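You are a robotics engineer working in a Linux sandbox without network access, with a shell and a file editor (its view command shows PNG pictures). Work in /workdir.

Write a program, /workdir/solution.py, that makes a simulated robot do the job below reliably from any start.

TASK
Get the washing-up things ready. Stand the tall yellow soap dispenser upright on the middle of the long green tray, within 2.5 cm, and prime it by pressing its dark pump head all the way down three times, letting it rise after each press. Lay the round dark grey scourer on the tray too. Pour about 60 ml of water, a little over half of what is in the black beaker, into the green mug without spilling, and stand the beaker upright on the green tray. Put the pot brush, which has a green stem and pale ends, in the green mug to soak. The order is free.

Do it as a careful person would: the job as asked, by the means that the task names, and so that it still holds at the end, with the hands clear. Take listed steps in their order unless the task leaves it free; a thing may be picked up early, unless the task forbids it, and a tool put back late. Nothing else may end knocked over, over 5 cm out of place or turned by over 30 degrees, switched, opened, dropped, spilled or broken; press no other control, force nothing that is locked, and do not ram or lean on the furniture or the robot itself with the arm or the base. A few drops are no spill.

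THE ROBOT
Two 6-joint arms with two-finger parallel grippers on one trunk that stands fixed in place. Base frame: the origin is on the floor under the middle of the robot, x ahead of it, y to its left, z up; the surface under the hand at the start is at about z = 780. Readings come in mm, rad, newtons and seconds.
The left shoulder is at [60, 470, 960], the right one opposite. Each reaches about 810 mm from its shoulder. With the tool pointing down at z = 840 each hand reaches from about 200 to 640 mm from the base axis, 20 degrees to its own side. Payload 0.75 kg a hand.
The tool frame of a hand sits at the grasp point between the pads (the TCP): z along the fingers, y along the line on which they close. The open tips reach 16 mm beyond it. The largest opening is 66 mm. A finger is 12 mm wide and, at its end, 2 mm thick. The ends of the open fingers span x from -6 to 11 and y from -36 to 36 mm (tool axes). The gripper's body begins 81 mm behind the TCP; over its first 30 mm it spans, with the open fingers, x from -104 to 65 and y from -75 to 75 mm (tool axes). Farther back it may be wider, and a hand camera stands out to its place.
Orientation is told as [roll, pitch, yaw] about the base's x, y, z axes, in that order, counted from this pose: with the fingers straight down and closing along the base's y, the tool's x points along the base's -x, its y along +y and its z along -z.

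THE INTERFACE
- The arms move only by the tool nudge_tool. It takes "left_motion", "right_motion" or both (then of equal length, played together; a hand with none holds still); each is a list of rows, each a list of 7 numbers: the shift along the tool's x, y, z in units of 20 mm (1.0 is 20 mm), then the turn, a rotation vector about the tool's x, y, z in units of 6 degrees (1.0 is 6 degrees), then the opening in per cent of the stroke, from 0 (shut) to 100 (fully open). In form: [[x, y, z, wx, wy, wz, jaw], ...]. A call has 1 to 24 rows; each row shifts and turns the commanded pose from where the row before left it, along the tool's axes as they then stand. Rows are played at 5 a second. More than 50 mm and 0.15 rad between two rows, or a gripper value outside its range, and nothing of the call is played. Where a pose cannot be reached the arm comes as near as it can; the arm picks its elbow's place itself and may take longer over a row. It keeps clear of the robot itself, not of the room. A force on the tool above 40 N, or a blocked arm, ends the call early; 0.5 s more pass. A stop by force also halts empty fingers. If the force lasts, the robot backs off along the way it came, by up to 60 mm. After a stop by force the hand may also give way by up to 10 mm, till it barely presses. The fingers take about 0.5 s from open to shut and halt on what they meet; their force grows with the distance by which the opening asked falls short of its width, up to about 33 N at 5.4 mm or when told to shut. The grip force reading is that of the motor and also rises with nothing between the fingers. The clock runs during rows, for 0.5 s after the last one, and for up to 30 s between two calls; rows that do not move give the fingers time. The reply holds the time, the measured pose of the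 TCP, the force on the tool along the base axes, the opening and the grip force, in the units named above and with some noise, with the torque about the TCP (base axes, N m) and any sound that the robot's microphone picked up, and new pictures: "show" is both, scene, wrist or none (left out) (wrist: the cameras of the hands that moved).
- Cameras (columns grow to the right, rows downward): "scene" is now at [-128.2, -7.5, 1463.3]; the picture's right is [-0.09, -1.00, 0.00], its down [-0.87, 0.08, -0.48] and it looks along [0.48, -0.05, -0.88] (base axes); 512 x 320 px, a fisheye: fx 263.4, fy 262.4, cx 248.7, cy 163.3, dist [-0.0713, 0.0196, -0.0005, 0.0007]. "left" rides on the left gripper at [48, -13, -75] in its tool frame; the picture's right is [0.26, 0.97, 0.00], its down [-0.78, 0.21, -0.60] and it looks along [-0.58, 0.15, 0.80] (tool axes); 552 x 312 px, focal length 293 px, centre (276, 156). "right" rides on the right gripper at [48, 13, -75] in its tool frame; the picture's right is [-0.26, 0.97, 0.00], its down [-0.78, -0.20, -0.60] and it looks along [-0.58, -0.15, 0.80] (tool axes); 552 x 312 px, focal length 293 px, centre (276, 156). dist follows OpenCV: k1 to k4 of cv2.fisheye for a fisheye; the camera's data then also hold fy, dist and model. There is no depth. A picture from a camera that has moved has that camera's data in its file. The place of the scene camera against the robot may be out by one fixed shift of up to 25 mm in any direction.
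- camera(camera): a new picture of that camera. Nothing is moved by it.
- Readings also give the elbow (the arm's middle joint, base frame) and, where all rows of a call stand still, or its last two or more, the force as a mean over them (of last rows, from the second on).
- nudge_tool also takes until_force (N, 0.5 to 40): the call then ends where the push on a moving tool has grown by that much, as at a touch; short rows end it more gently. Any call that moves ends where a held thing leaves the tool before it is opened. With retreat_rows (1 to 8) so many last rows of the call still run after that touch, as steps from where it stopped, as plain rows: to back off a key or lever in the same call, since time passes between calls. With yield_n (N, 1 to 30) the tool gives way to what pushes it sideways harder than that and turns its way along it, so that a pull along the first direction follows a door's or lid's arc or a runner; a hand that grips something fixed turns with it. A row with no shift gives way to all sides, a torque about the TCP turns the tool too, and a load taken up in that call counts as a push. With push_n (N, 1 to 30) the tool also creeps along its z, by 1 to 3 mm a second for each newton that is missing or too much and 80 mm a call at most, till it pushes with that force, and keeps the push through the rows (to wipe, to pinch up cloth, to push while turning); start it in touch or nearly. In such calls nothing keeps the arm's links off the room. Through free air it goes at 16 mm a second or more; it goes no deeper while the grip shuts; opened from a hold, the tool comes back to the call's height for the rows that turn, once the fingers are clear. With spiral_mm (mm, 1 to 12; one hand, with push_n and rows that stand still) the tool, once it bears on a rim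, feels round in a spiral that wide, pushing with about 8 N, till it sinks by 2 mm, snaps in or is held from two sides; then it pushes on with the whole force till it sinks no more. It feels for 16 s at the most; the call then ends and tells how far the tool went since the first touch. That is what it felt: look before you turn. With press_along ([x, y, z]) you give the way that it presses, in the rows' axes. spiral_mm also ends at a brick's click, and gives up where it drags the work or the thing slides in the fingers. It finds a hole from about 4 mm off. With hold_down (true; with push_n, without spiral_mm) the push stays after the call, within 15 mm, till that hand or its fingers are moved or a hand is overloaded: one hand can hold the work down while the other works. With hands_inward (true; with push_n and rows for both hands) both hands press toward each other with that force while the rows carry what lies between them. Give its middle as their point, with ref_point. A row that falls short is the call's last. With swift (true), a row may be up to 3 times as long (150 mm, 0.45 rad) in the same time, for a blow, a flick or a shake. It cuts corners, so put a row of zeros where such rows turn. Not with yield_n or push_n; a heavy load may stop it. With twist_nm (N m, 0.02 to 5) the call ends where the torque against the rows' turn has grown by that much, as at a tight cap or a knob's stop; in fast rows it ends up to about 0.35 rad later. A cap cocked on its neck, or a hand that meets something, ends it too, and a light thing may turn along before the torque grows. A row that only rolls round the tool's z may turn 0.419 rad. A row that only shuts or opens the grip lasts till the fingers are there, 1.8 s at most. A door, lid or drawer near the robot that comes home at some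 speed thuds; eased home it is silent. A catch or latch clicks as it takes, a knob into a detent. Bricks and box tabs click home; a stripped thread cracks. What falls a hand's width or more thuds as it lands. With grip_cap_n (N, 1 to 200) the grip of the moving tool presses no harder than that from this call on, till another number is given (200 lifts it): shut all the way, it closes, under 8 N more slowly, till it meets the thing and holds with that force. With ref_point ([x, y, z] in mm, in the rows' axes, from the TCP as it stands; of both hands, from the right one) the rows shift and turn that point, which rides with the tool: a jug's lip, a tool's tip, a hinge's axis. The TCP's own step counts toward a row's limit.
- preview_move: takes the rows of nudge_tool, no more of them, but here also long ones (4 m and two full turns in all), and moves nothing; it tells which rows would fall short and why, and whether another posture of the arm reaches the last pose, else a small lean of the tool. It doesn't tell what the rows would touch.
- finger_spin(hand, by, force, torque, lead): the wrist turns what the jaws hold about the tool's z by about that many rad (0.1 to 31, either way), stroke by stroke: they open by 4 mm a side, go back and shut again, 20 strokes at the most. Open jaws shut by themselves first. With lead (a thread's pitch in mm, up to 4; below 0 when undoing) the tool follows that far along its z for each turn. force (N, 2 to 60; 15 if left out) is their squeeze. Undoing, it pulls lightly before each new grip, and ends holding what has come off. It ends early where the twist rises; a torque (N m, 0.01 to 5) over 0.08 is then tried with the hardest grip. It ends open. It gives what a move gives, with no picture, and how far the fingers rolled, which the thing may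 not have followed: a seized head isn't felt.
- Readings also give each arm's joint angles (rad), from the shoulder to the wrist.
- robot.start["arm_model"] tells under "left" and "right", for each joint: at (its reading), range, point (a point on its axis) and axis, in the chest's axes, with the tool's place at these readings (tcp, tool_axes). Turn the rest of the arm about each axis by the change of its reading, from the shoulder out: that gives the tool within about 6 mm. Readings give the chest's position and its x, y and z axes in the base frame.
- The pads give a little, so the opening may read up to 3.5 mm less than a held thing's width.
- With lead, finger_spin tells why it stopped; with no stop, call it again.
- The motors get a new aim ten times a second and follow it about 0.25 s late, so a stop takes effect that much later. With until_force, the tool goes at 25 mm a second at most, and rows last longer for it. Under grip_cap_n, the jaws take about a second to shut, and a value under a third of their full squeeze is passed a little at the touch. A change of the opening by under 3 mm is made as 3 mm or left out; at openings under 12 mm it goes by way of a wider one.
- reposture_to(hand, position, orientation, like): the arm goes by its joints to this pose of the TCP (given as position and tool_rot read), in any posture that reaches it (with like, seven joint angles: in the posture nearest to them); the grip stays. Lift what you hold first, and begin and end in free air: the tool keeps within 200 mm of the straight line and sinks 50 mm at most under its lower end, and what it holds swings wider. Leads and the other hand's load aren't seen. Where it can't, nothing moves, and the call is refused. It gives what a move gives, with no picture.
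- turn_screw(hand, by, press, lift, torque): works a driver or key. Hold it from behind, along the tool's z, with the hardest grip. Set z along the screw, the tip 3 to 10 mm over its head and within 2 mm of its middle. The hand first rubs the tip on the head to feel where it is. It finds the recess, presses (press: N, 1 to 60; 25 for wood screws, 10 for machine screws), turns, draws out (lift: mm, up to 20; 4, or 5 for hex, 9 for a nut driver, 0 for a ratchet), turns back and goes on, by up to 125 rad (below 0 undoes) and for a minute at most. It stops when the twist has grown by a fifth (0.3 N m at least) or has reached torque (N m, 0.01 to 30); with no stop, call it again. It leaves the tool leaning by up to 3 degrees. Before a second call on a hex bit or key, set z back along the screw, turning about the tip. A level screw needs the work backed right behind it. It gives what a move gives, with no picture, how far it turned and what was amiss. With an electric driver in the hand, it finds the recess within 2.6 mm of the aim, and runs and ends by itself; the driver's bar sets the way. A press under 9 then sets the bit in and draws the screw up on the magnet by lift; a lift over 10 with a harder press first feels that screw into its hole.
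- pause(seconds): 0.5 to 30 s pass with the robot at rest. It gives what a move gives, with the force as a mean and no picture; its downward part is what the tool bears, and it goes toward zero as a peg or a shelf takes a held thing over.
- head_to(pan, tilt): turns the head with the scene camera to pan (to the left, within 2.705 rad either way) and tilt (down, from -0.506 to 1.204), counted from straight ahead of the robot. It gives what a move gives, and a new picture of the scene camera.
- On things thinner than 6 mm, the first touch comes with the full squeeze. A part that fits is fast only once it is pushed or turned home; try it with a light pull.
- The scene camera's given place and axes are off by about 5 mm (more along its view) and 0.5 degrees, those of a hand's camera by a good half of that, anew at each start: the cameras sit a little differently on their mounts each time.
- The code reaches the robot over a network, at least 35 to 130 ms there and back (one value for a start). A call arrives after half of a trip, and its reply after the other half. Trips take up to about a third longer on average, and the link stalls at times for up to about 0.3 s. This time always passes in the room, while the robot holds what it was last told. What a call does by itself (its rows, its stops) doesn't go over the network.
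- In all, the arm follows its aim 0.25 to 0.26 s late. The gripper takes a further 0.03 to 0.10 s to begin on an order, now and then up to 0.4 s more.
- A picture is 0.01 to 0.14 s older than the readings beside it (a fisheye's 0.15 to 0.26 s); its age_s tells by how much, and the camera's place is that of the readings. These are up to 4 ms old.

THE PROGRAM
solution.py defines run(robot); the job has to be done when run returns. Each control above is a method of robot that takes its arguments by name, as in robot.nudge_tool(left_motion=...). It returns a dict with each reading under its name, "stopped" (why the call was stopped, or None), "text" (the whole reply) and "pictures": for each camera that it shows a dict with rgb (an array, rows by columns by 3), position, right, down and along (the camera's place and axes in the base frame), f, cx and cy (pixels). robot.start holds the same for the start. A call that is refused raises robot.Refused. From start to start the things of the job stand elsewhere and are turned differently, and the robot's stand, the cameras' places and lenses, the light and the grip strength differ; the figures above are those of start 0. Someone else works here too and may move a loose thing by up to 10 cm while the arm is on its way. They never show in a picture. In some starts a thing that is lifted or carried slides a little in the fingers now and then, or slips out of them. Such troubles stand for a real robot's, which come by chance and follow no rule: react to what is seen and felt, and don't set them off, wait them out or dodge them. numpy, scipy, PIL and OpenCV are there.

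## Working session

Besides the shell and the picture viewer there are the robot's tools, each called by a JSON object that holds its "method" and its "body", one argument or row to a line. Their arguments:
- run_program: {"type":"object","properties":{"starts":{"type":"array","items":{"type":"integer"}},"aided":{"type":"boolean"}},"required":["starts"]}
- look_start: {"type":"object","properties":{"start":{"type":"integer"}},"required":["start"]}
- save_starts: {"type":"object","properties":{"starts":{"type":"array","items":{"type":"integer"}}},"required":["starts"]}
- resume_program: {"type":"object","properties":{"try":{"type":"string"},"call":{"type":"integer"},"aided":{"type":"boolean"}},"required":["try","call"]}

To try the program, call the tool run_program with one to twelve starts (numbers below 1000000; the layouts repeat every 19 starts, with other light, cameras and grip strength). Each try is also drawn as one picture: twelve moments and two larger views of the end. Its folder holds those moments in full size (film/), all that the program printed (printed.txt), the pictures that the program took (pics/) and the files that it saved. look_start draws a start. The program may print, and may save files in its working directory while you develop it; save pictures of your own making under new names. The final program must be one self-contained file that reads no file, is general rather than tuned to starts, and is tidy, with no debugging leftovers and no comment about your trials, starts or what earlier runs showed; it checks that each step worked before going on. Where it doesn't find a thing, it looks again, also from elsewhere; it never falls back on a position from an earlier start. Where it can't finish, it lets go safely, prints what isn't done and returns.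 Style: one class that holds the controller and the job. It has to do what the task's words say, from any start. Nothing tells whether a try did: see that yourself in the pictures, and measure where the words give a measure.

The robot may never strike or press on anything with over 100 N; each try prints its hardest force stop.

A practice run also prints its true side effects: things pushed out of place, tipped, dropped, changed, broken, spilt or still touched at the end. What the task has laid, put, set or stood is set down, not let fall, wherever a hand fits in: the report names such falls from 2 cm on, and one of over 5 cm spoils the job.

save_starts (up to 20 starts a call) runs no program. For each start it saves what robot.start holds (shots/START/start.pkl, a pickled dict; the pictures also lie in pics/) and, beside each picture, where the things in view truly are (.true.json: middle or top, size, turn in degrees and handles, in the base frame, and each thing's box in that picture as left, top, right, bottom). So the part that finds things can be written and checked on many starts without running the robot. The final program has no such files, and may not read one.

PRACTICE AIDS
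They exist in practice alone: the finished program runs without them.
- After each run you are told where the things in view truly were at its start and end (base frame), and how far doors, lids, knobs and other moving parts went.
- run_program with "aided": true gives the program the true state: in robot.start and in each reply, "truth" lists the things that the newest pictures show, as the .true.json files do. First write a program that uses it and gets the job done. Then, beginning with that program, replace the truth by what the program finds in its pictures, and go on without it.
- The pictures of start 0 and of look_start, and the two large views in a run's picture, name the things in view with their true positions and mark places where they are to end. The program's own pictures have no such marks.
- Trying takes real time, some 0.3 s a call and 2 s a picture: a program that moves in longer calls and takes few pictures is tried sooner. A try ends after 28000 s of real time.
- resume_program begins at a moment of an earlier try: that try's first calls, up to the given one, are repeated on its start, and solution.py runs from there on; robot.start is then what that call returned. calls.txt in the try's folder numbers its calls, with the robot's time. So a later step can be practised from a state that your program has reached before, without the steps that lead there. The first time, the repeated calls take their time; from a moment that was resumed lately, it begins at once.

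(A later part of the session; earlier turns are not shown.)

View /workdir/m0.png

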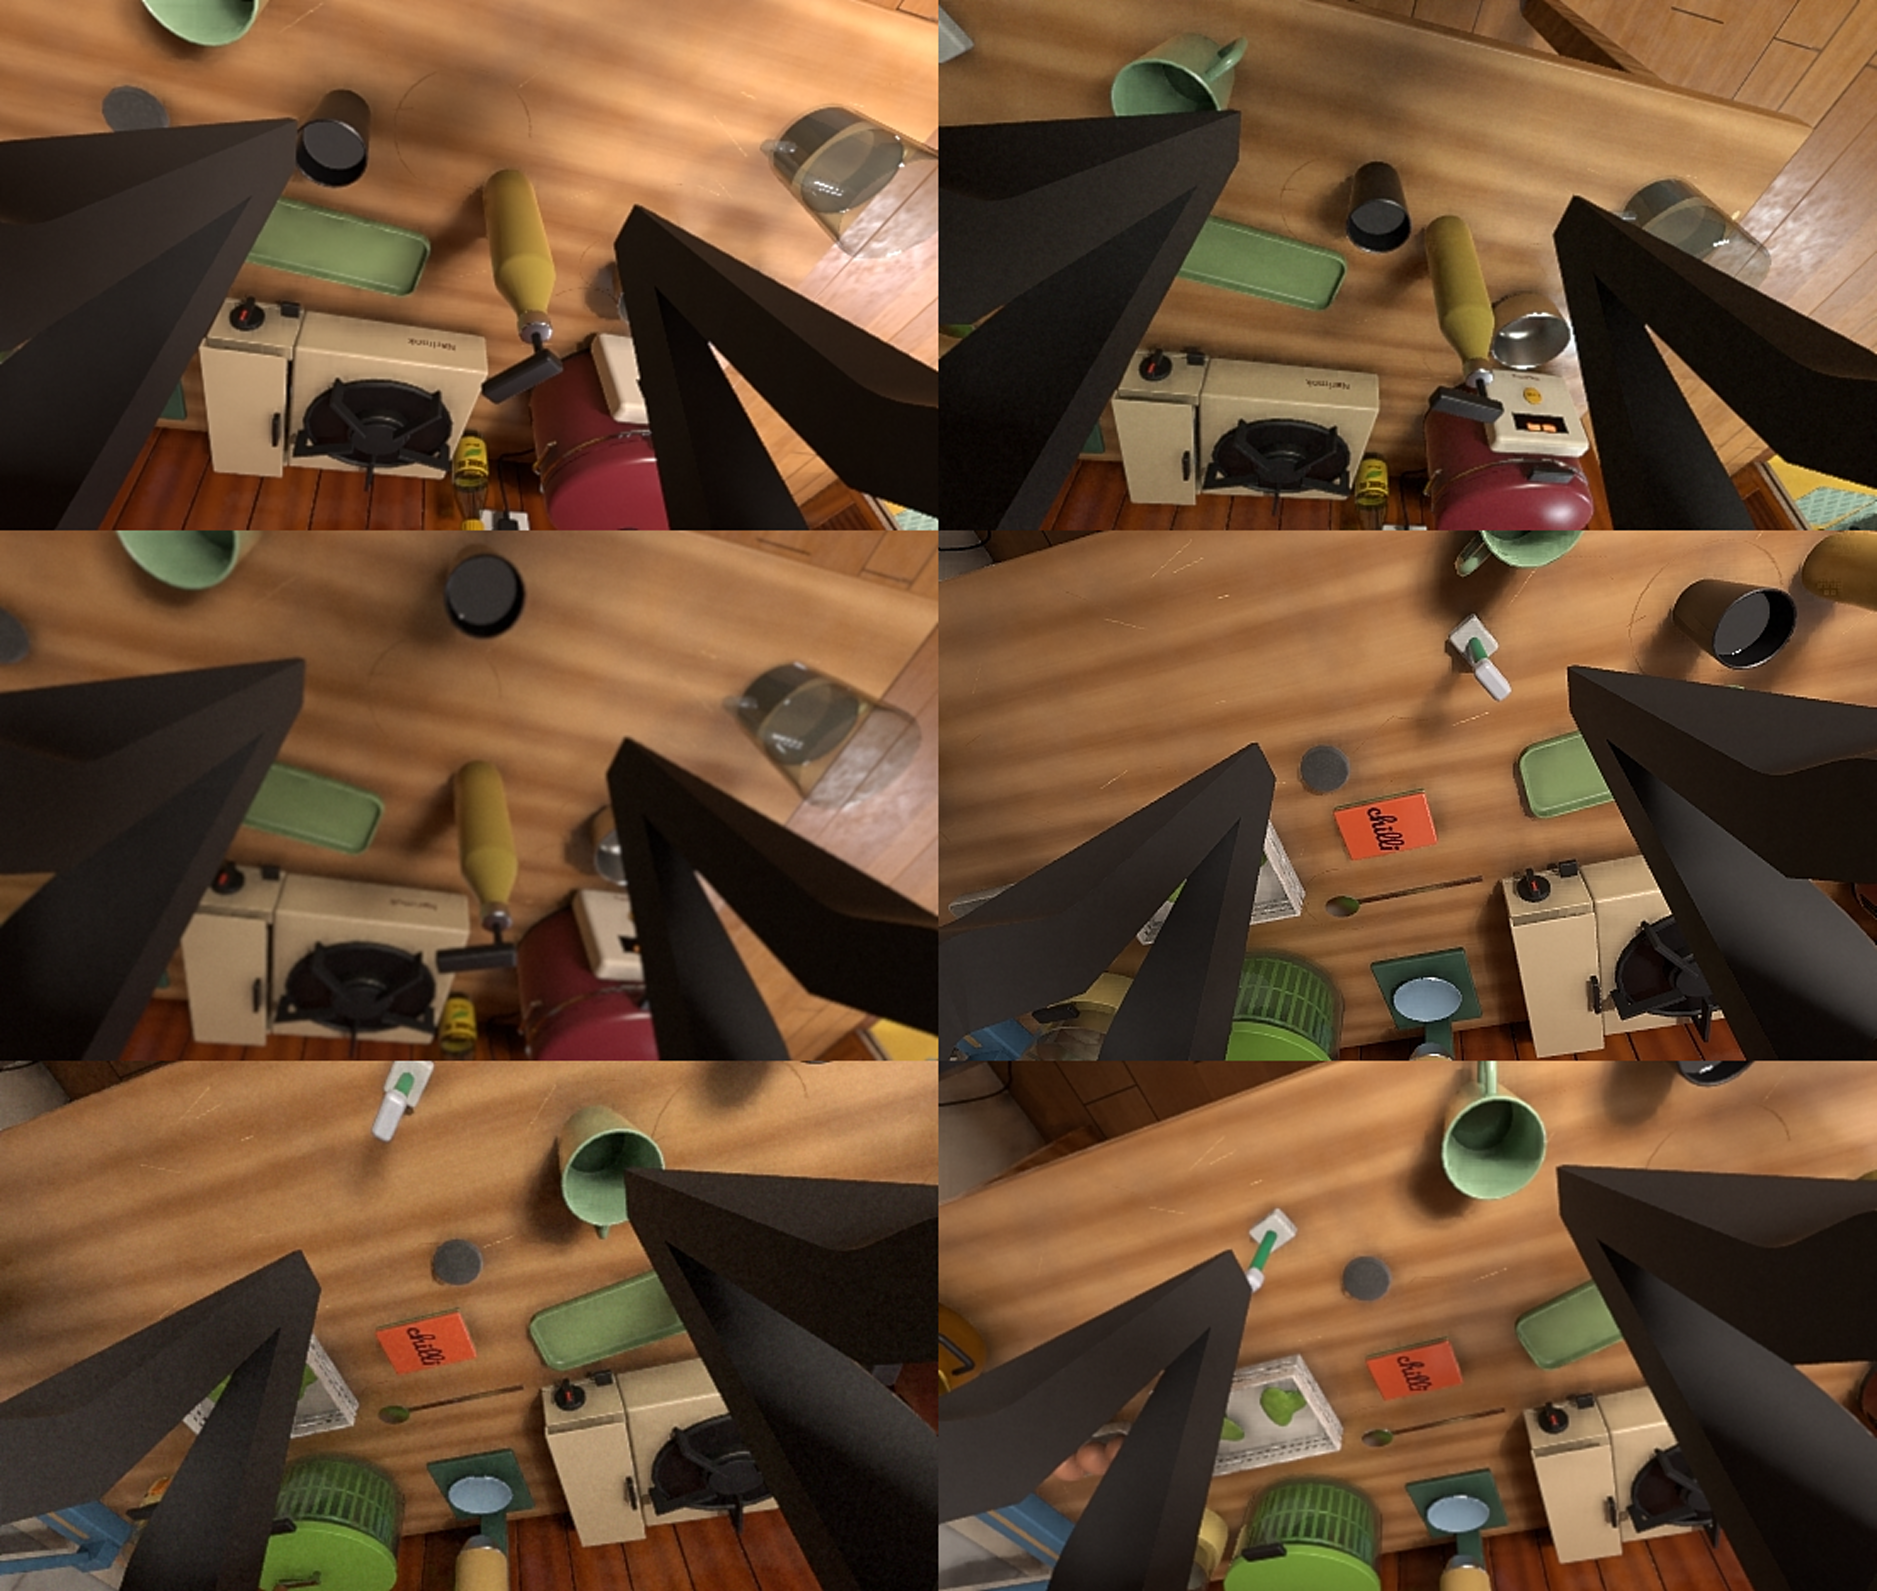

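{"method": "look_start", "body": {
  "start": 9
}}

```text
t: 0.0
left_position: [296.3, 195.2, 1188.5]
left_tool_rot: [0.009, 0.005, 0.0]
left_force: [0.2, -0.2, 1.0]
left_torque: [0.04, 0.02, 0.01]
left_width: 66.0
left_grasp_force: 0.2
left_joint angles: [0.86, 0.133, 0.0, 0.958, 0.0, 2.061, 0.859]
left_elbow: [124.0, 394.9, 1250.0]
right_position: [300.4, -470.0, 1159.0]
right_tool_rot: [0.002, 0.004, -0.004]
right_force: [0.5, -0.6, 0.6]
right_torque: [-0.03, 0.05, 0.02]
right_width: 66.0
right_grasp_force: 0.1
right_joint angles: [-0.002, -0.337, 0.0, 1.583, 0.002, 1.901, 0.002]
right_elbow: [16.9, -470.1, 1263.0]
chest position: [0.1, -0.0, 960.1]
chest axes: [[1.0, 0.0, 0.0], [0.0, 1.0, 0.0], [0.0, 0.0, 1.0]]
head pan, tilt: [-0.105, 0.819]
pictures: runs/002_start9/pics/000_scene.png, runs/002_start9/pics/000_right.png, runs/002_start9/pics/000_left.png
```

```bash
mkdir -p /workdir/dev; cd /workdir; cat > dev/base.py <<'E'
import math, time, json, pickle
import numpy as np, cv2
from scipy.spatial.transform import Rotation as Rot
np.set_printoptions(precision=2, suppress=True, linewidth=200)
R0 = np.diag([-1.0, 1.0, -1.0])
def rpy_to_R(rpy): return Rot.from_euler('xyz', rpy).as_matrix() @ R0
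def R_to_rpy(R): return Rot.from_matrix(R @ R0).as_euler('xyz')
def rv(v): return Rot.from_rotvec(v).as_matrix()
def logR(R): return Rot.from_matrix(R).as_rotvec()
def aim(az, dip, roll=0.0):
    az, dip, roll = np.radians([az, dip, roll])
    z = np.array([math.cos(dip)*math.cos(az), math.cos(dip)*math.sin(az), -math.sin(dip)])
    y = np.array([-math.sin(az), math.cos(az), 0.0])
    return np.column_stack([np.cross(y, z), y, z]) @ rv([0, 0, roll])
class Dev:
    def __init__(s, robot):
        s.r = robot; s.last = robot.start; s.jaw = {'left':100,'right':100}
        s.cmd = {h: s.pose(h) for h in ('left','right')}
        s.log = []
    def pose(s, h): return np.array(s.last[h+'_position'], float), rpy_to_R(s.last[h+'_tool_rot'])
    def rows(s, p0, R0_, p1, R1, jaw, step=30, astep=0.12):
        w = logR(R0_.T @ R1)
        n = max(1, int(math.ceil(max(np.linalg.norm(p1-p0)/step, np.linalg.norm(w)/astep))))
        out = []
        for i in range(n):
            R = R0_ @ rv(w*i/n)
            out.append([*(R.T @ (p1-p0)/n/20), *(w/n/math.radians(6)), jaw])
        return [[float(x) for x in r] for r in out]
    def move(s, h, p, R, jaw=None, step=30, astep=0.12, **kw):
        if jaw is not None: s.jaw[h] = jaw
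        p = np.array(p, float)
        rows = s.rows(*s.cmd[h], p, R, s.jaw[h], step, astep)
        for i in range(0, len(rows), 24):
            s.last = s.r.nudge_tool(**{h+'_motion': rows[i:i+24]}, **kw)
        s.cmd[h] = (p, R)
        q, Q = s.pose(h)
        print(h, 'move', p, 'err', q-p, np.degrees(logR(Q @ R.T)), 'F', s.last[h+'_force'], 'w', s.last[h+'_width'], 'stop', s.last['stopped'], 't', s.last['t'])
    def cam(s, c, tag=''):
        r = s.r.camera(camera=c)
        s.log.append((tag, c, r, s.last))
        return r
    def save(s): pickle.dump(s.log, open('log.pkl','wb'))
E
cat > dev/e1.py <<'E'
def run(robot):
    import os
    print(os.getcwd(), os.listdir('.'), os.path.exists('/workdir/dev'))
    print(robot.start.get('truth'))
    d = Dev(robot)
    print([m for m in dir(robot) if not m.startswith('_')])
    for i in range(3):
        d.last = robot.nudge_tool(left_motion=[[0,0,0,0,0,0,100]])
        print(d.last['left_position'])
    print(d.last['text']); print(list(d.last.keys()))
    d.move('left', [300, 400, 1150], aim(0,90))
    d.move('left', [300, 300, 1150], aim(0,90))
    for i in range(3):
        d.last = robot.nudge_tool(left_motion=[[0,0,0,0,0,0,100]])
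        print(d.last['left_position'])
    for i in range(6):
        d.last = robot.nudge_tool(left_motion=[[0,0.1,0,0,0,0,100]])
        print(d.last['left_position'])
    for i in range(6):
        d.last = robot.nudge_tool(left_motion=[[0,-0.1,0,0,0,0,100]])
        print(d.last['left_position'])
    d.move('left', [300, 470, 1150], aim(0,90))
    r = robot.head_to(pan=0.0, tilt=0.8); print(r['text']); print(list(r.keys()))
    d.move('right', [200, 50, 1150], aim(80,10))
    r = d.cam('scene'); print(r['text']); print(list(r.keys()))
    d.move('right', [200, 50, 1150], aim(80,10,90))
    d.cam('scene')
    d.move('right', [200, 50, 1150], aim(80,10,-90), jaw=0)
    d.cam('scene')
    d.cam('right')
    print(robot.preview_move(right_motion=[[0,0,20,0,0,0,100]]))
    d.save()
E
cat dev/base.py dev/e1.py > solution.py
```

```text
(no output)
```

{"method": "run_program", "body": {
  "starts": [0],
  "aided": true
}}

```text
start 0: the program ran to its end; ended at 37 s after 31 calls; force stops 0; side effects: none; picture: runs/003_start0/film.png
truly, at the start (base frame, mm): soap dispenser middle [476.0, 229.0, 887.0], turned 54.0 degrees; sponge tray middle [587.0, 39.0, 788.0], turned -96.0 degrees; soap pump middle [490.0, 219.0, 1024.0], slid to -0.0 (shut 0.0, open 14.0); steel scourer middle [471.0, -138.0, 793.0], turned 129.0 degrees; beaker middle [431.0, 49.0, 823.0], turned -144.0 degrees; tea mug middle [306.0, -39.0, 828.0], turned 158.0 degrees; pot brush middle [238.0, -229.0, 839.0], turned -111.0 degrees; small pot middle [350.0, -750.0, 818.0], turned -90.0 degrees
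truly, at the end (base frame, mm): soap dispenser middle [476.0, 229.0, 887.0], turned 54.0 degrees; sponge tray middle [587.0, 39.0, 788.0], turned -96.0 degrees; soap pump middle [490.0, 219.0, 1024.0], slid to -0.0 (shut 0.0, open 14.0); steel scourer middle [471.0, -138.0, 793.0], turned 129.0 degrees; beaker middle [431.0, 49.0, 823.0], turned -144.0 degrees; tea mug middle [306.0, -39.0, 828.0], turned 158.0 degrees; pot brush middle [238.0, -229.0, 839.0], turned -111.0 degrees; water jug middle [350.0, 510.0, 845.0], turned -90.0 degrees; rice measure middle [540.0, 570.0, 815.0], turned -90.0 degrees; steel rice bowl middle [545.0, 435.0, 808.0], turned -90.0 degrees
truly, parts that move: soap pump slides from 0 (shut) to 14 (open) mm: -0 at the start, -0 to -0 on the way, -0 at the end
rce', 'left_joint angles', 'left_elbow', 'right_position', 'right_tool_rot', 'right_force', 'right_torque', 'right_width', 'right_grasp_force', 'right_joint angles', 'right_elbow', 'chest position', 'chest axes', 'head pan, tilt', 'truth', 'pictures']
right move [ 200.   50. 1150.] err [ 1.2 -2.1 -6.3] [-1.2  -0.57 -0.58] F [-2.9, -13.1, 0.3] w 66.0 stop None t 26.4
taken
['stopped', 'text', 'taken', 'truth', 'pictures']
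right move [ 200.   50. 1150.] err [ 0.1 -0.7 -6.1] [-0.98 -0.87 -0.09] F [-1.6, -5.8, 0.0] w 66.0 stop None t 29.9
right move [ 200.   50. 1150.] err [-0.9  0.6 -4.9] [ 1.28 19.47 -3.5 ] F [-3.1, -11.8, -0.5] w 0.0 stop None t 36.3
{'stopped': None, 'text': 'right hand would fall short: row 1 (row 1: the arm is stretched; short by 166.0 mm and 0.0 rad; no clear posture reaches the last pose from here)', 'right hand would fall short': 'row 1 (row 1: the arm is stretched; short by 166.0 mm and 0.0 rad; no clear posture reaches the last pose from here)', 'truth': [{'name': 'soap dispenser', 'centre': [476.0, 229.0, 887.0], 'size': [56.0, 56.0, 215.0], 'yaw': 54.0, 'tilt': 0, 'foot_top_z': [780.0, 995.0]}, {'name': 'sponge tray', 'centre': [587.0, 39.0, 788.0], 'size': [240.0, 95.0, 16.0], 'yaw': -96.0, 'tilt': 0, 'foot_top_z': [780.0, 796.0]}, {'name': 'soap pump', 'centre': [490.0, 219.0, 1024.0], 'handles': [[476.0, 229.0, 1031.0]], 'moves': 'slides', 'axis': [0.0, 0.0, -1.0], 'now': -0.0, 'shut_open': [0.0, 14.0]}, {'name': 'steel scourer', 'centre': [471.0, -138.0, 793.0], 'size': [55.0, 55.0, 26.0], 'yaw': 129.0, 'tilt': 0, 'foot_top_z': [780.0, 806.0]}, {'name': 'beaker', 'centre': [431.0, 49.0, 823.0], 'size': [64.0, 61.0, 85.0], 'yaw': -144.0, 'tilt': 0, 'foot_top_z': [780.0, 865.0]}, {'name': 'tea mug', 'centre': [306.0, -39.0, 828.0], 'size': [110.0, 76.0, 95.0], 'yaw': 158.0, 'tilt': 0, 'foot_top_z': [780.0, 875.0]}, {'name': 'pot brush', 'centre': [238.0, -229.0, 839.0], 'size': [42.0, 32.0, 118.0], 'yaw': -111.0, 'tilt': 0, 'foot_top_z': [780.0, 898.0]}, {'name': 'water jug', 'centre': [350.0, 510.0, 845.0], 'size': [145.0, 99.0, 130.0], 'yaw': -90.0, 'tilt': 0, 'foot_top_z': [780.0, 910.0], 'handles': [[350.0, 445.0, 855.0]]}, {'name': 'rice measure', 'centre':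 [540.0, 570.0, 815.0], 'size': [66.0, 63.0, 70.0], 'yaw': -90.0, 'tilt': 0, 'foot_top_z': [780.0, 850.0]}, {'name': 'steel rice bowl', 'centre': [545.0, 435.0, 808.0], 'size': [106.0, 101.0, 55.0], 'yaw': -90.0, 'tilt': 0, 'foot_top_z': [780.0, 835.0]}], 'pictures': {}}
```

```bash
cd /workdir; ls runs/003_start0 runs/003_start0/*/; cut -c1-330 runs/003_start0/printed.txt; cat runs/003_start0/calls.txt | head -8
```

```text
runs/003_start0:
calls.txt
film
film.png
log.pkl
pics
printed.txt
solution.py

runs/003_start0/film/:
00_0s.png
01_6s.png
02_12s.png
03_12s.png
04_18s.png
05_22s.png
06_27s.png
07_30s.png
08_35s.png
09_35s.png
10_36s.png
11_37s.png

runs/003_start0/pics/:
000_left.json
000_left.png
000_right.json
000_right.png
000_scene.json
000_scene.png
025_scene.json
025_scene.png
027_scene.json
027_scene.png
029_scene.json
029_scene.png
033_scene.json
033_scene.png
034_right.json
034_right.png
/workdir/runs/003_start0 ['.link', 'solution.py', 'printed.txt', 'pics'] True
[{'name': 'soap dispenser', 'centre': [476.0, 229.0, 887.0], 'size': [56.0, 56.0, 215.0], 'yaw': 54.0, 'tilt': 0, 'foot_top_z': [780.0, 995.0]}, {'name': 'sponge tray', 'centre': [587.0, 39.0, 788.0], 'size': [240.0, 95.0, 16.0], 'yaw': -96.0, 'tilt': 0, 'foot_top_z': [780.0, 796.0]}, {'name': 'soap pump', 'centre': [490.0, 219.
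['Refused', 'start']
[266.7, 114.4, 1187.8]
[266.7, 114.5, 1187.9]
[266.8, 114.5, 1188.0]
t: 2.4
left_position: [266.8, 114.5, 1188.0]
left_tool_rot: [0.01, 0.005, -0.002]
left_force: [-5.4, 6.4, -7.8]
left_mean force: [-4.38, 6.47, -8.17]
left_torque: [-0.24, -0.25, 0.06]
left_width: 66.0
left_grasp_force: 0.1
left_joint angles: [1.044, 0.384, 0.0, 0.578, 0.002, 2.192, 1.042]
left_elbow: [144.1, 325.0, 1216.1]
right_position: [300.5, -470.6, 1158.2]
right_tool_rot: [-0.002, 0.007, 0.0]
right_force: [-1.0, 0.0, -1.8]
right_mean force: [-0.78, -0.3, -0.92]
right_torque: [0.08, -0.18, 0.02]
right_width: 66.0
right_grasp_force: 0.0
right_joint angles: [-0.002, -0.335, 0.0, 1.585, -0.002, 1.901, -0.003]
right_elbow: [18.0, -470.2, 1262.8]
left joints allow a turn about the tool's z of: [4.014, -1.92]
chest position: [-0.0, -0.1, 960.0]
chest axes: [[1.0, 0.0, 0.0], [0.0, 1.0, 0.0], [0.0, 0.0, 1.0]]
head pan, tilt: [-0.094, 1.066]
['stopped', 'text', 't', 'left_position', 'left_tool_rot', 'left_force', 'left_mean force', 'left_torque', 'left_width', 'left_grasp_force', 'left_joint angles', 'left_elbow', 'right_position', 'right_tool_rot', 'right_force', 'right_mean force', 'right_torque', 'right_width', 'right_grasp_force', 'right_joint angles', 'right_el
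left move [ 300.  400. 1150.] err [ 2.9 -0.5 -1.5] [-0.4   0.51  0.23] F [12.1, -3.5, 10.9] w 66.0 stop None t 5.0
left move [ 300.  300. 1150.] err [-3.9  3.1  1. ] [-0.4   0.17  0.12] F [-10.1, 7.3, -11.2] w 66.0 stop None t 6.4
[296.2, 302.0, 1151.2]
[296.3, 301.9, 1151.3]
[296.4, 301.8, 1151.5]
[297.3, 303.1, 1151.7]
[298.0, 304.0, 1151.5]
[299.6, 306.0, 1151.2]
[300.7, 307.8, 1151.2]
[301.1, 309.3, 1150.0]
[301.4, 311.5, 1147.7]
[301.3, 311.7, 1147.5]
[300.4, 310.2, 1147.6]
[299.7, 308.9, 1147.6]
[298.8, 307.9, 1148.0]
[298.0, 304.8, 1149.9]
[298.0, 304.3, 1150.3]
left move [ 300.  470. 1150.] err [ 2.9  0.4 -2. ] [-0.8   0.23  0.23] F [12.9, -0.6, 8.0] w 66.0 stop None t 20.3
t: 21.6
left_position: [302.4, 471.4, 1147.9]
left_tool_rot: [-0.014, 0.004, 0.005]
left_force: [11.1, -0.8, 6.3]
left_torque: [0.11, -0.36, 0.07]
left_width: 66.0
left_grasp_force: 0.1
left_joint angles: [-0.017, -0.342, 0.0, 1.625, 0.016, 1.864, -0.009]
left_elbow: [15.9, 468.8, 1262.9]
right_position: [300.4, -470.6, 1158.2]
right_tool_rot: [-0.004, 0.009, 0.0]
right_force: [-0.3, -0.2, -1.0]
right_torque: [0.02, -0.1, 0.04]
right_width: 66.0
right_grasp_force: 0.0
right_joint angles: [0.0, -0.335, 0.0, 1.583, -0.003, 1.902, -0.003]
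right_elbow: [18.0, -470.2, 1262.8]
chest position: [-0.0, -0.1, 960.0]
chest axes: [[1.0, 0.0, 0.0], [0.0, 1.0, 0.0], [0.0, 0.0, 1.0]]
head pan, tilt: [0.002, 0.801]
['stopped', 'text', 't', 'left_position', 'left_tool_rot', 'left_force', 'left_torque', 'left_width', 'left_grasp_force', 'left_joint angles', 'left_elbow', 'right_position', 'right_tool_rot', 'right_force', 'right_torque', 'right_width', 'right_grasp_force', 'right_joint angles', 'right_elbow', 'chest position', 'chest axes', '
right move [ 200.   50. 1150.] err [ 1.2 -2.1 -6.3] [-1.2  -0.57 -0.58] F [-2.9, -13.1, 0.3] w 66.0 stop None t 26.4
taken
['stopped', 'text', 'taken', 'truth', 'pictures']
right move [ 200.   50. 1150.] err [ 0.1 -0.7 -6.1] [-0.98 -0.87 -0.09] F [-1.6, -5.8, 0.0] w 66.0 stop None t 29.9
right move [ 200.   50. 1150.] err [-0.9  0.6 -4.9] [ 1.28 19.47 -3.5 ] F [-3.1, -11.8, -0.5] w 0.0 stop None t 36.3
{'stopped': None, 'text': 'right hand would fall short: row 1 (row 1: the arm is stretched; short by 166.0 mm and 0.0 rad; no clear posture reaches the last pose from here)', 'right hand would fall short': 'row 1 (row 1: the arm is stretched; short by 166.0 mm and 0.0 rad; no clear posture reaches the last pose from here)', 'tru
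1 0.8 s nudge_tool
2 1.6 s nudge_tool
3 2.4 s nudge_tool
4 5.0 s nudge_tool
5 6.4 s nudge_tool
6 7.2 s nudge_tool
7 8.0 s nudge_tool
8 8.8 s nudge_tool
```

View /workdir/runs/003_start0/film.png

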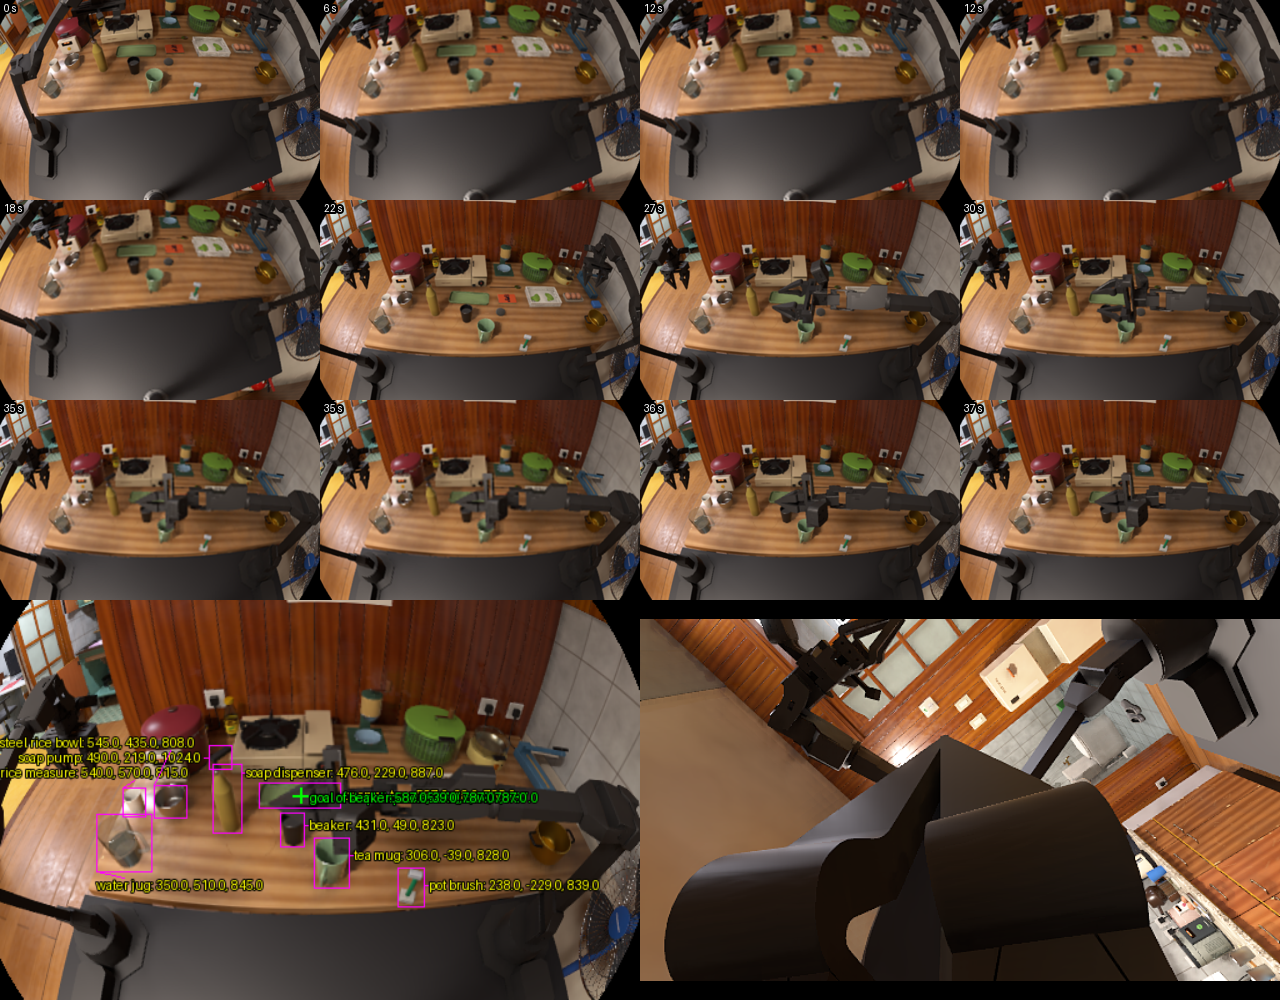

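```bash
cd /workdir; python3 -c "
import cv2,numpy as np
ims=[cv2.imread(f'runs/003_start0/pics/{n}_scene.png')[70:240,170:470] for n in ['027','029','033']]
ims=[(255*(i/255.)**0.6).astype(np.uint8) for i in ims]
cv2.imwrite('m0.png',cv2.resize(np.vstack(ims),None,fx=3,fy=3,interpolation=cv2.INTER_CUBIC))
"; cat runs/003_start0/calls.txt | tail -12
```

```text
20 18.3 s nudge_tool
21 20.3 s nudge_tool
22 21.6 s head_to
23 26.4 s nudge_tool
24 26.5 s camera
25 29.9 s nudge_tool
26 30.0 s camera
27 35.2 s nudge_tool
28 36.3 s nudge_tool
29 36.4 s camera
30 36.5 s camera
31 36.6 s preview_move
```

View /workdir/m0.png

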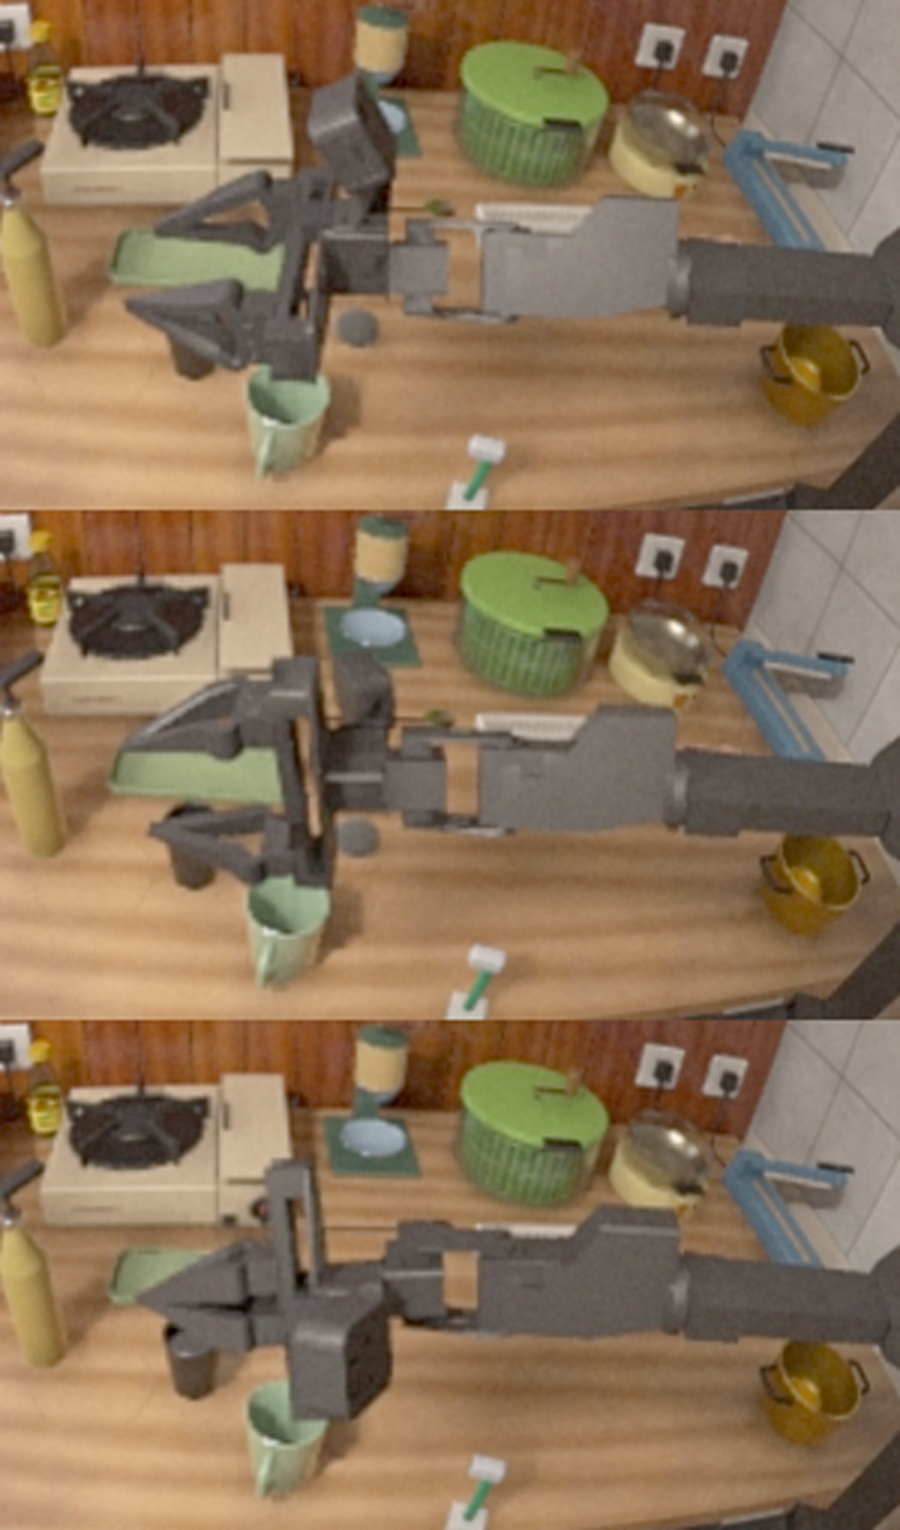

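```bash
cd /workdir; cat >> dev/base.py <<'E'
def Rz(a): c,s=math.cos(a),math.sin(a); return np.array([[c,-s,0],[s,c,0],[0,0,1.]])
def Ry(a): c,s=math.cos(a),math.sin(a); return np.array([[c,0,s],[0,1.,0],[-s,0,c]])
L1,L2,L3,OFF=305.9,300.0,199.7,0.1967
SH={'left':np.array([60,470,960.]),'right':np.array([60,-470,960.])}; SG={'left':-1,'right':1}
def fk(h,q):
    s=SG[h]; B=Rz(s*q[0]); e=SH[h]+B@Ry(q[1]+OFF)[:,2]*L1; F=B@Ry(q[1]+q[2]); w=e+F[:,2]*L2
    R=F@Rz(s*q[3])@Ry(q[4])@Rz(s*q[5]); return w+R[:,2]*L3,R
def ik(h,p,R):
    s=SG[h]; w=p-R[:,2]*L3-SH[h]; az=math.atan2(w[1],w[0]); r=math.hypot(w[0],w[1]); D=np.linalg.norm(w)
    if D>L1+L2-3: return []
    a=math.acos((L1*L1+D*D-L2*L2)/(2*L1*D)); b=math.acos((L2*L2+D*D-L1*L1)/(2*L2*D)); t=math.atan2(r,w[2])
    q2=t-a-OFF; q3=t+b-q2; M=(Rz(az)@Ry(t+b)).T@R; out=[]
    for f in (1,-1):
        q5=f*math.acos(np.clip(M[2,2],-1,1)); q4=math.atan2(f*M[1,2],f*M[0,2]); q6=math.atan2(f*M[2,1],-f*M[2,0])
        q=np.array([s*az,q2,q3,s*q4,q5,s*q6])
        if np.all(q>[-3.05,-1.81,0.04,-3.05,-1.83,-3.05]) and np.all(q<[3.05,1.22,3.1,3.05,2.19,3.05]): out.append(q)
    return out
CAMP={'left':np.array([48,-13,-75.]),'right':np.array([48,13,-75.])}
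CAMA={'left':np.array([-0.58,0.15,0.80]),'right':np.array([-0.58,-0.15,0.80])}
def look_pose(h,target,R,dist):
    a=R@CAMA[h]/np.linalg.norm(CAMA[h]); return np.array(target,float)-a*dist-R@CAMP[h]
def radial(h,p): return math.degrees(math.atan2(p[1]-SH[h][1],p[0]-SH[h][0]))
def q6(r,h): q=r[h+'_joint angles']; return np.array(q[:2]+q[3:])
E
cat > dev/e2.py <<'E'
def run(robot):
    d = Dev(robot)
    T = {t['name']: np.array(t['centre']) for t in robot.start['truth']}
    def view(h, name, daz, dip, back, off=(0,0,0), side=0):
        tg = T[name]+off
        R = aim(radial(h,tg)+daz, dip)
        p = tg - R[:,2]*back + R[:,0]*side
        if not ik(h,p,R): print('no ik', h, name, daz, dip, back); return
        up = d.cmd[h][0].copy(); 
        d.move(h, p, R); print('   q', q6(d.last,h), ik(h,p,R))
        d.cam(h, name)
    robot.head_to(pan=0.0, tilt=0.8)
    d.move('left', [300,470,1150], aim(0,90))
    d.cam('scene')
    view('left','soap pump',0,90,70,side=25)
    view('left','soap pump',0,60,70,side=25)
    view('left','soap pump',0,25,70,side=25)
    view('left','soap pump',-25,25,70,off=(0,0,-20),side=25)
    view('left','soap dispenser',-25,50,220,side=80)
    d.move('left', [300,300,1150], aim(-40,90))
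    view('left','beaker',-20,100,200,side=90)
    view('left','beaker',-20,90,130,side=50)
    view('left','beaker',-20,70,110,side=40)
    view('left','beaker',-20,55,110,side=30)
    d.move('left', [300,200,1100], aim(-50,90))
    view('left','tea mug',0,90,140,side=60)
    view('left','tea mug',0,60,140,side=50)
    d.move('left', [300,300,1150], aim(-40,90))
    d.move('left', [300,470,1150], aim(0,90))
    view('right','pot brush',0,95,140,side=60)
    view('right','pot brush',0,55,130,side=40)
    view('right','pot brush',-50,55,130,side=40)
    d.move('right', [300,-300,1100], aim(30,90))
    view('right','steel scourer',0,90,100,side=40)
    view('right','steel scourer',0,55,80,side=25)
    d.move('right', [400,-200,1050], aim(30,90))
    view('right','sponge tray',0,85,260,side=120)
    view('right','sponge tray',0,65,170,side=60)
    d.save()
E
cat dev/base.py dev/e2.py > solution.py
```

```text
(no output)
```

{"method": "run_program", "body": {
  "starts": [0],
  "aided": true
}}

```text
start 0: the program ran to its end; ended at 50 s after 41 calls; force stops 0; side effects: none; picture: runs/004_start0/film.png
truly, at the start (base frame, mm): soap dispenser middle [476.0, 229.0, 887.0], turned 54.0 degrees; sponge tray middle [587.0, 39.0, 788.0], turned -96.0 degrees; soap pump middle [490.0, 219.0, 1024.0], slid to -0.0 (shut 0.0, open 14.0); steel scourer middle [471.0, -138.0, 793.0], turned 129.0 degrees; beaker middle [431.0, 49.0, 823.0], turned -144.0 degrees; tea mug middle [306.0, -39.0, 828.0], turned 158.0 degrees; pot brush middle [238.0, -229.0, 839.0], turned -111.0 degrees; small pot middle [350.0, -750.0, 818.0], turned -90.0 degrees
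truly, at the end (base frame, mm): soap dispenser middle [476.0, 229.0, 887.0], turned 54.0 degrees; sponge tray middle [587.0, 39.0, 788.0], turned -96.0 degrees; soap pump middle [490.0, 219.0, 1024.0], slid to -0.0 (shut 0.0, open 14.0); steel scourer middle [471.0, -138.0, 793.0], turned 129.0 degrees; beaker middle [431.0, 49.0, 823.0], turned -144.0 degrees; tea mug middle [306.0, -39.0, 828.0], turned 158.0 degrees; pot brush middle [238.0, -229.0, 839.0], turned -111.0 degrees; chilli pouch middle [580.0, -190.0, 790.0], turned 0.0 degrees; kelp pouch middle [580.0, -190.0, 783.0], turned 0.0 degrees; table stove knob middle [686.0, -35.0, 822.0], turned to 0.0 degrees (shut 0.0, open 150.0); water jug middle [350.0, 510.0, 845.0], turned -90.0 degrees; cartridge lock lever middle [683.0, 11.0, 806.0], slid to 27.7 (shut 0.0, open 28.0); long spoon middle [695.0, -198.0, 783.0], turned -90.0 degrees; steel rice bowl middle [545.0, 435.0, 808.0], turned -90.0 degrees; cartridge cover middle [830.0, -27.0, 870.0], turned to -0.0 degrees (shut 0.0, open 115.0); rice measure middle [540.0, 570.0, 815.0], turned -90.0 degrees
truly, parts that move: soap pump slides from 0 (shut) to 14 (open) mm: -0 at the start, -0 to -0 on the way, -0 at the end; cartridge lock lever slides from 0 (shut) to 28 (open) mm: 27.7 at the start, 27.7 to 27.7 on the way, 27.7 at the end; rice cooker lid turns from 0 (shut) to 100 (open) degrees: -0 at the start, -0 to -0 on the way, -0 at the end; table stove knob turns from 0 (shut) to 150 (open) degrees: 0 at the start, 0 to 0 on the way, 0 at the end; rice cooker cook key slides from 0 (shut) to 2 (open) mm: -0 at the start, -0 to -0 on the way, -0 at the end; cartridge cover turns from 0 (shut) to 115 (open) degrees: -0 at the start,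 -0 to -0 on the way, -0 at the end; sesame mill crank turns from 0 (shut) to 360 (open) degrees: -0 at the start, -0 to -0 on the way, -0 at the end
, array([ 0.66,  0.26,  1.94, -2.48, -0.5 ,  2.09])]
left move [ 300.  200. 1100.] err [123.6 -70.1  32.2] [-21.79 -42.99  12.18] F [10.4, -12.6, 4.1] w 66.0 stop None t 22.8
left move [279.89  15.02 968.  ] err [207.81 -39.72 154.2 ] [-23.3  -42.28  15.64] F [-7.1, 11.9, -3.7] w 66.0 stop None t 24.8
   q [ 0.99  0.83  0.27 -0.47  1.34  0.1 ] [array([ 1.12,  0.54,  1.09, -0.  ,  1.51,  0.  ])]
left move [256.7   63.01 924.24] err [240.7  -72.21 118.06] [-22.51 -41.9   15.66] F [12.2, -17.1, -4.3] w 66.0 stop None t 26.9
   q [ 0.93  0.45  1.49 -1.85  0.34  1.59] [array([ 1.12,  0.12,  1.99,  0.  ,  0.51, -0.  ])]
left move [ 300.  300. 1150.] err [ 46.2 -21.8 -25.9] [-24.07 -42.58  15.6 ] F [7.6, -9.2, 5.5] w 66.0 stop None t 30.0
left move [ 300.  470. 1150.] err [  31.6  -40.  -102.4] [-24.23 -42.61  15.78] F [10.5, -1.4, 4.3] w 66.0 stop None t 31.8
right move [ 209.74 -267.26  983.7 ] err [ 1.96 -1.64  2.8 ] [-0.11 -0.84 -0.55] F [1.9, 0.5, 6.9] w 66.0 stop None t 34.4
   q [ 0.93 -0.27  2.1  -0.01  1.38  0.01] [array([ 0.93, -0.26,  2.11, -0.  ,  1.38, -0.  ])]
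right move [ 174.23 -315.34  922.55] err [2.37 1.14 0.05] [-1.08 -0.32  0.26] F [4.5, 9.7, 3.3] w 66.0 stop None t 36.3
   q [ 0.94 -0.91  2.83 -0.03  0.62  0.02] [array([ 0.93, -0.93,  2.84, -0.  ,  0.62,  0.  ])]
right move [ 130.88 -235.65  922.55] err [ 3.02 -2.45 -0.85] [-0.29 -0.54  0.4 ] F [5.0, -10.7, -1.3] w 66.0 stop None t 38.6
   q [ 1.75 -0.23  2.45 -0.69  1.12  2.06] [array([ 1.76, -0.23,  2.44, -0.68,  1.12,  2.06]), array([ 1.76, -0.23,  2.44,  2.46, -1.12, -1.08])]
right move [ 300. -300. 1100.] err [-0.6  0.8 -1. ] [-0.55 -0.65  0.08] F [-9.9, -6.8, -9.2] w 66.0 stop None t 41.1
right move [ 439.88 -163.14  893.  ] err [-1.48 -3.06 -1.6 ] [-0.72  0.08 -0.54] F [-14.2, -12.2, 0.0] w 66.0 stop None t 43.8
   q [ 0.68  0.53  1.37 -0.01  1.25  0.01] [array([ 0.68,  0.53,  1.36, -0.  ,  1.25,  0.  ])]
right move [ 419.37 -179.7   844.19] err [ -2.27  -1.4  -12.09] [-1.52  1.19  0.2 ] F [11.2, 10.8, -6.1] w 66.0 stop None t 45.9
   q [ 0.68  0.33  2.09 -0.04  0.14  0.04] [array([0.68, 0.3 , 2.1 , 0.  , 0.13, 0.  ])]
right move [ 400. -200. 1050.] err [-1.1 -1.1 -0.5] [-0.41 -0.44  0.42] F [-14.9, -11.2, -7.9] w 66.0 stop None t 48.0
no ik right sponge tray 0 85 260
right move [496.21 -48.69 916.72] err [-1.01 -5.71 -4.32] [-1.11  0.47 -0.21] F [-15.5, -16.2, -1.6] w 66.0 stop None t 50.2
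   q [ 0.76  0.65  1.15 -0.01  0.92  0.  ] [array([ 0.77,  0.65,  1.14, -0.  ,  0.92,  0.  ])]
```

```bash
cd /workdir; head -24 runs/004_start0/printed.txt | cut -c1-220; cat > dev/mont.py <<'E'
import sys,cv2,numpy as np
def mont(files,out,cols=3,s=1.0,gamma=1.0):
    ims=[]
    for f in files:
        im=cv2.imread(f) if isinstance(f,str) else f.copy()
        im=(255*(im/255.)**gamma).astype(np.uint8)
        c=np.zeros((320,552,3),np.uint8); c[:im.shape[0],:im.shape[1]]=im[:320,:552]
        c=cv2.resize(c,None,fx=s,fy=s,interpolation=cv2.INTER_CUBIC if s>1 else cv2.INTER_AREA)
        if isinstance(f,str): cv2.putText(c,f.split('/')[-1][:-4],(4,14),0,0.5,(255,255,0),1)
        ims.append(c)
    while len(ims)%cols: ims.append(ims[0]*0)
    cv2.imwrite(out,np.vstack([np.hstack(ims[i:i+cols]) for i in range(0,len(ims),cols)]))
if __name__=='__main__':
    mont(sys.argv[3:],'/workdir/m0.png',int(sys.argv[1]),float(sys.argv[2]))
E
python3 dev/mont.py 3 1 $(ls runs/004_start0/pics/*.png | tail -n +4)
```

```text
left move [ 300.  470. 1150.] err [ 3.2  3.7 -0.6] [-0.8   0.92  0.01] F [11.6, -0.1, 10.9] w 66.0 stop None t 4.3
left move [ 468.41  231.6  1094.  ] err [-1.41  4.2  -0.8 ] [-0.65  0.24  0.48] F [-23.6, 13.3, -14.6] w 66.0 stop None t 7.0
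   q [0.52 0.44 0.83 0.01 1.87 0.  ] [array([ 0.53,  0.46,  0.8 ,  0.  ,  1.88, -0.  ])]
left move [ 441.07  247.56 1072.12] err [ 1.53  0.64 -6.32] [ 0.33  1.57 -0.03] F [13.7, -9.8, 5.4] w 66.0 stop None t 8.7
   q [ 0.52 -0.04  1.68  0.02  1.   -0.01] [array([ 0.53, -0.06,  1.69, -0.  ,  0.99, -0.  ])]
left move [ 426.09  256.31 1030.93] err [ 2.01 -0.91 -5.23] [0.04 1.13 0.31] F [12.2, -6.1, 0.8] w 66.0 stop None t 11.1
   q [ 0.53 -0.23  2.34  0.01 -0.08  0.  ] [array([ 0.53, -0.25,  2.35, -0.  , -0.09,  0.  ])]
left move [ 447.84  279.82 1010.93] err [-19.94 -24.32  14.57] [-0.03  0.92 24.42] F [8.9, -6.1, 1.5] w 66.0 stop None t 12.2
   q [ 0.52 -0.23  2.34 -0.29 -0.09  0.29] [array([ 0.14, -0.07,  2.23,  1.57,  0.72, -1.99]), array([ 0.14, -0.07,  2.23, -1.58, -0.72,  1.15])]
left move [ 359.98  395.21 1004.11] err [  57.32 -134.21   21.49] [-16.09 -16.26  24.26] F [13.5, -6.3, -1.9] w 66.0 stop None t 13.2
   q [ 0.52 -0.28  2.36 -0.51 -0.04  0.51] [array([-0.13, -0.37,  2.3 ,  0.75,  1.  , -1.44]), array([-0.13, -0.37,  2.3 , -2.39, -1.  ,  1.7 ])]
left move [ 300.  300. 1150.] err [ 115.9  -37.8 -127. ] [-35.99 -50.35   8.83] F [9.0, -2.4, -4.8] w 66.0 stop None t 14.1
no ik left beaker -20 100 200
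left move [412.77  95.56 953.  ] err [195.73 -41.06 178.6 ] [-36.59 -50.78   8.84] F [-21.1, 18.4, -10.7] w 66.0 stop None t 18.0
   q [ 0.69  0.59  0.82 -0.22  0.66 -0.25] [array([ 0.82,  0.58,  1.07,  0.  ,  1.49, -0.38])]
left move [403.57 119.03 912.69] err [229.73 -72.73 191.61] [-34.92 -50.04   8.55] F [4.8, 0.8, 3.2] w 66.0 stop None t 19.4
   q [ 0.61  0.6   1.07  0.7   0.13 -1.16] [array([ 0.73,  0.34,  1.66,  0.21,  0.84, -0.58]), array([ 0.73,  0.34,  1.66, -2.94, -0.84,  2.56])]
left move [399.03 130.63 895.9 ] err [234.77 -84.53 207.6 ] [-22.88 -43.31  12.44] F [2.7, 0.2, 3.2] w 66.0 stop None t 20.3
   q [ 0.61  0.6   1.08  0.9   0.12 -1.36] [array([ 0.66,  0.26,  1.94,  0.66,  0.5 , -1.05]), array([ 0.66,  0.26,  1.94, -2.48, -0.5 ,  2.09])]
left move [ 300.  200. 1100.] err [123.6 -70.1  32.2] [-21.79 -42.99  12.18] F [10.4, -12.6, 4.1] w 66.0 stop None t 22.8
left move [279.89  15.02 968.  ] err [207.81 -39.72 154.2 ] [-23.3  -42.28  15.64] F [-7.1, 11.9, -3.7] w 66.0 stop None t 24.8
   q [ 0.99  0.83  0.27 -0.47  1.34  0.1 ] [array([ 1.12,  0.54,  1.09, -0.  ,  1.51,  0.  ])]
left move [256.7   63.01 924.24] err [240.7  -72.21 118.06] [-22.51 -41.9   15.66] F [12.2, -17.1, -4.3] w 66.0 stop None t 26.9
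   q [ 0.93  0.45  1.49 -1.85  0.34  1.59] [array([ 1.12,  0.12,  1.99,  0.  ,  0.51, -0.  ])]
```

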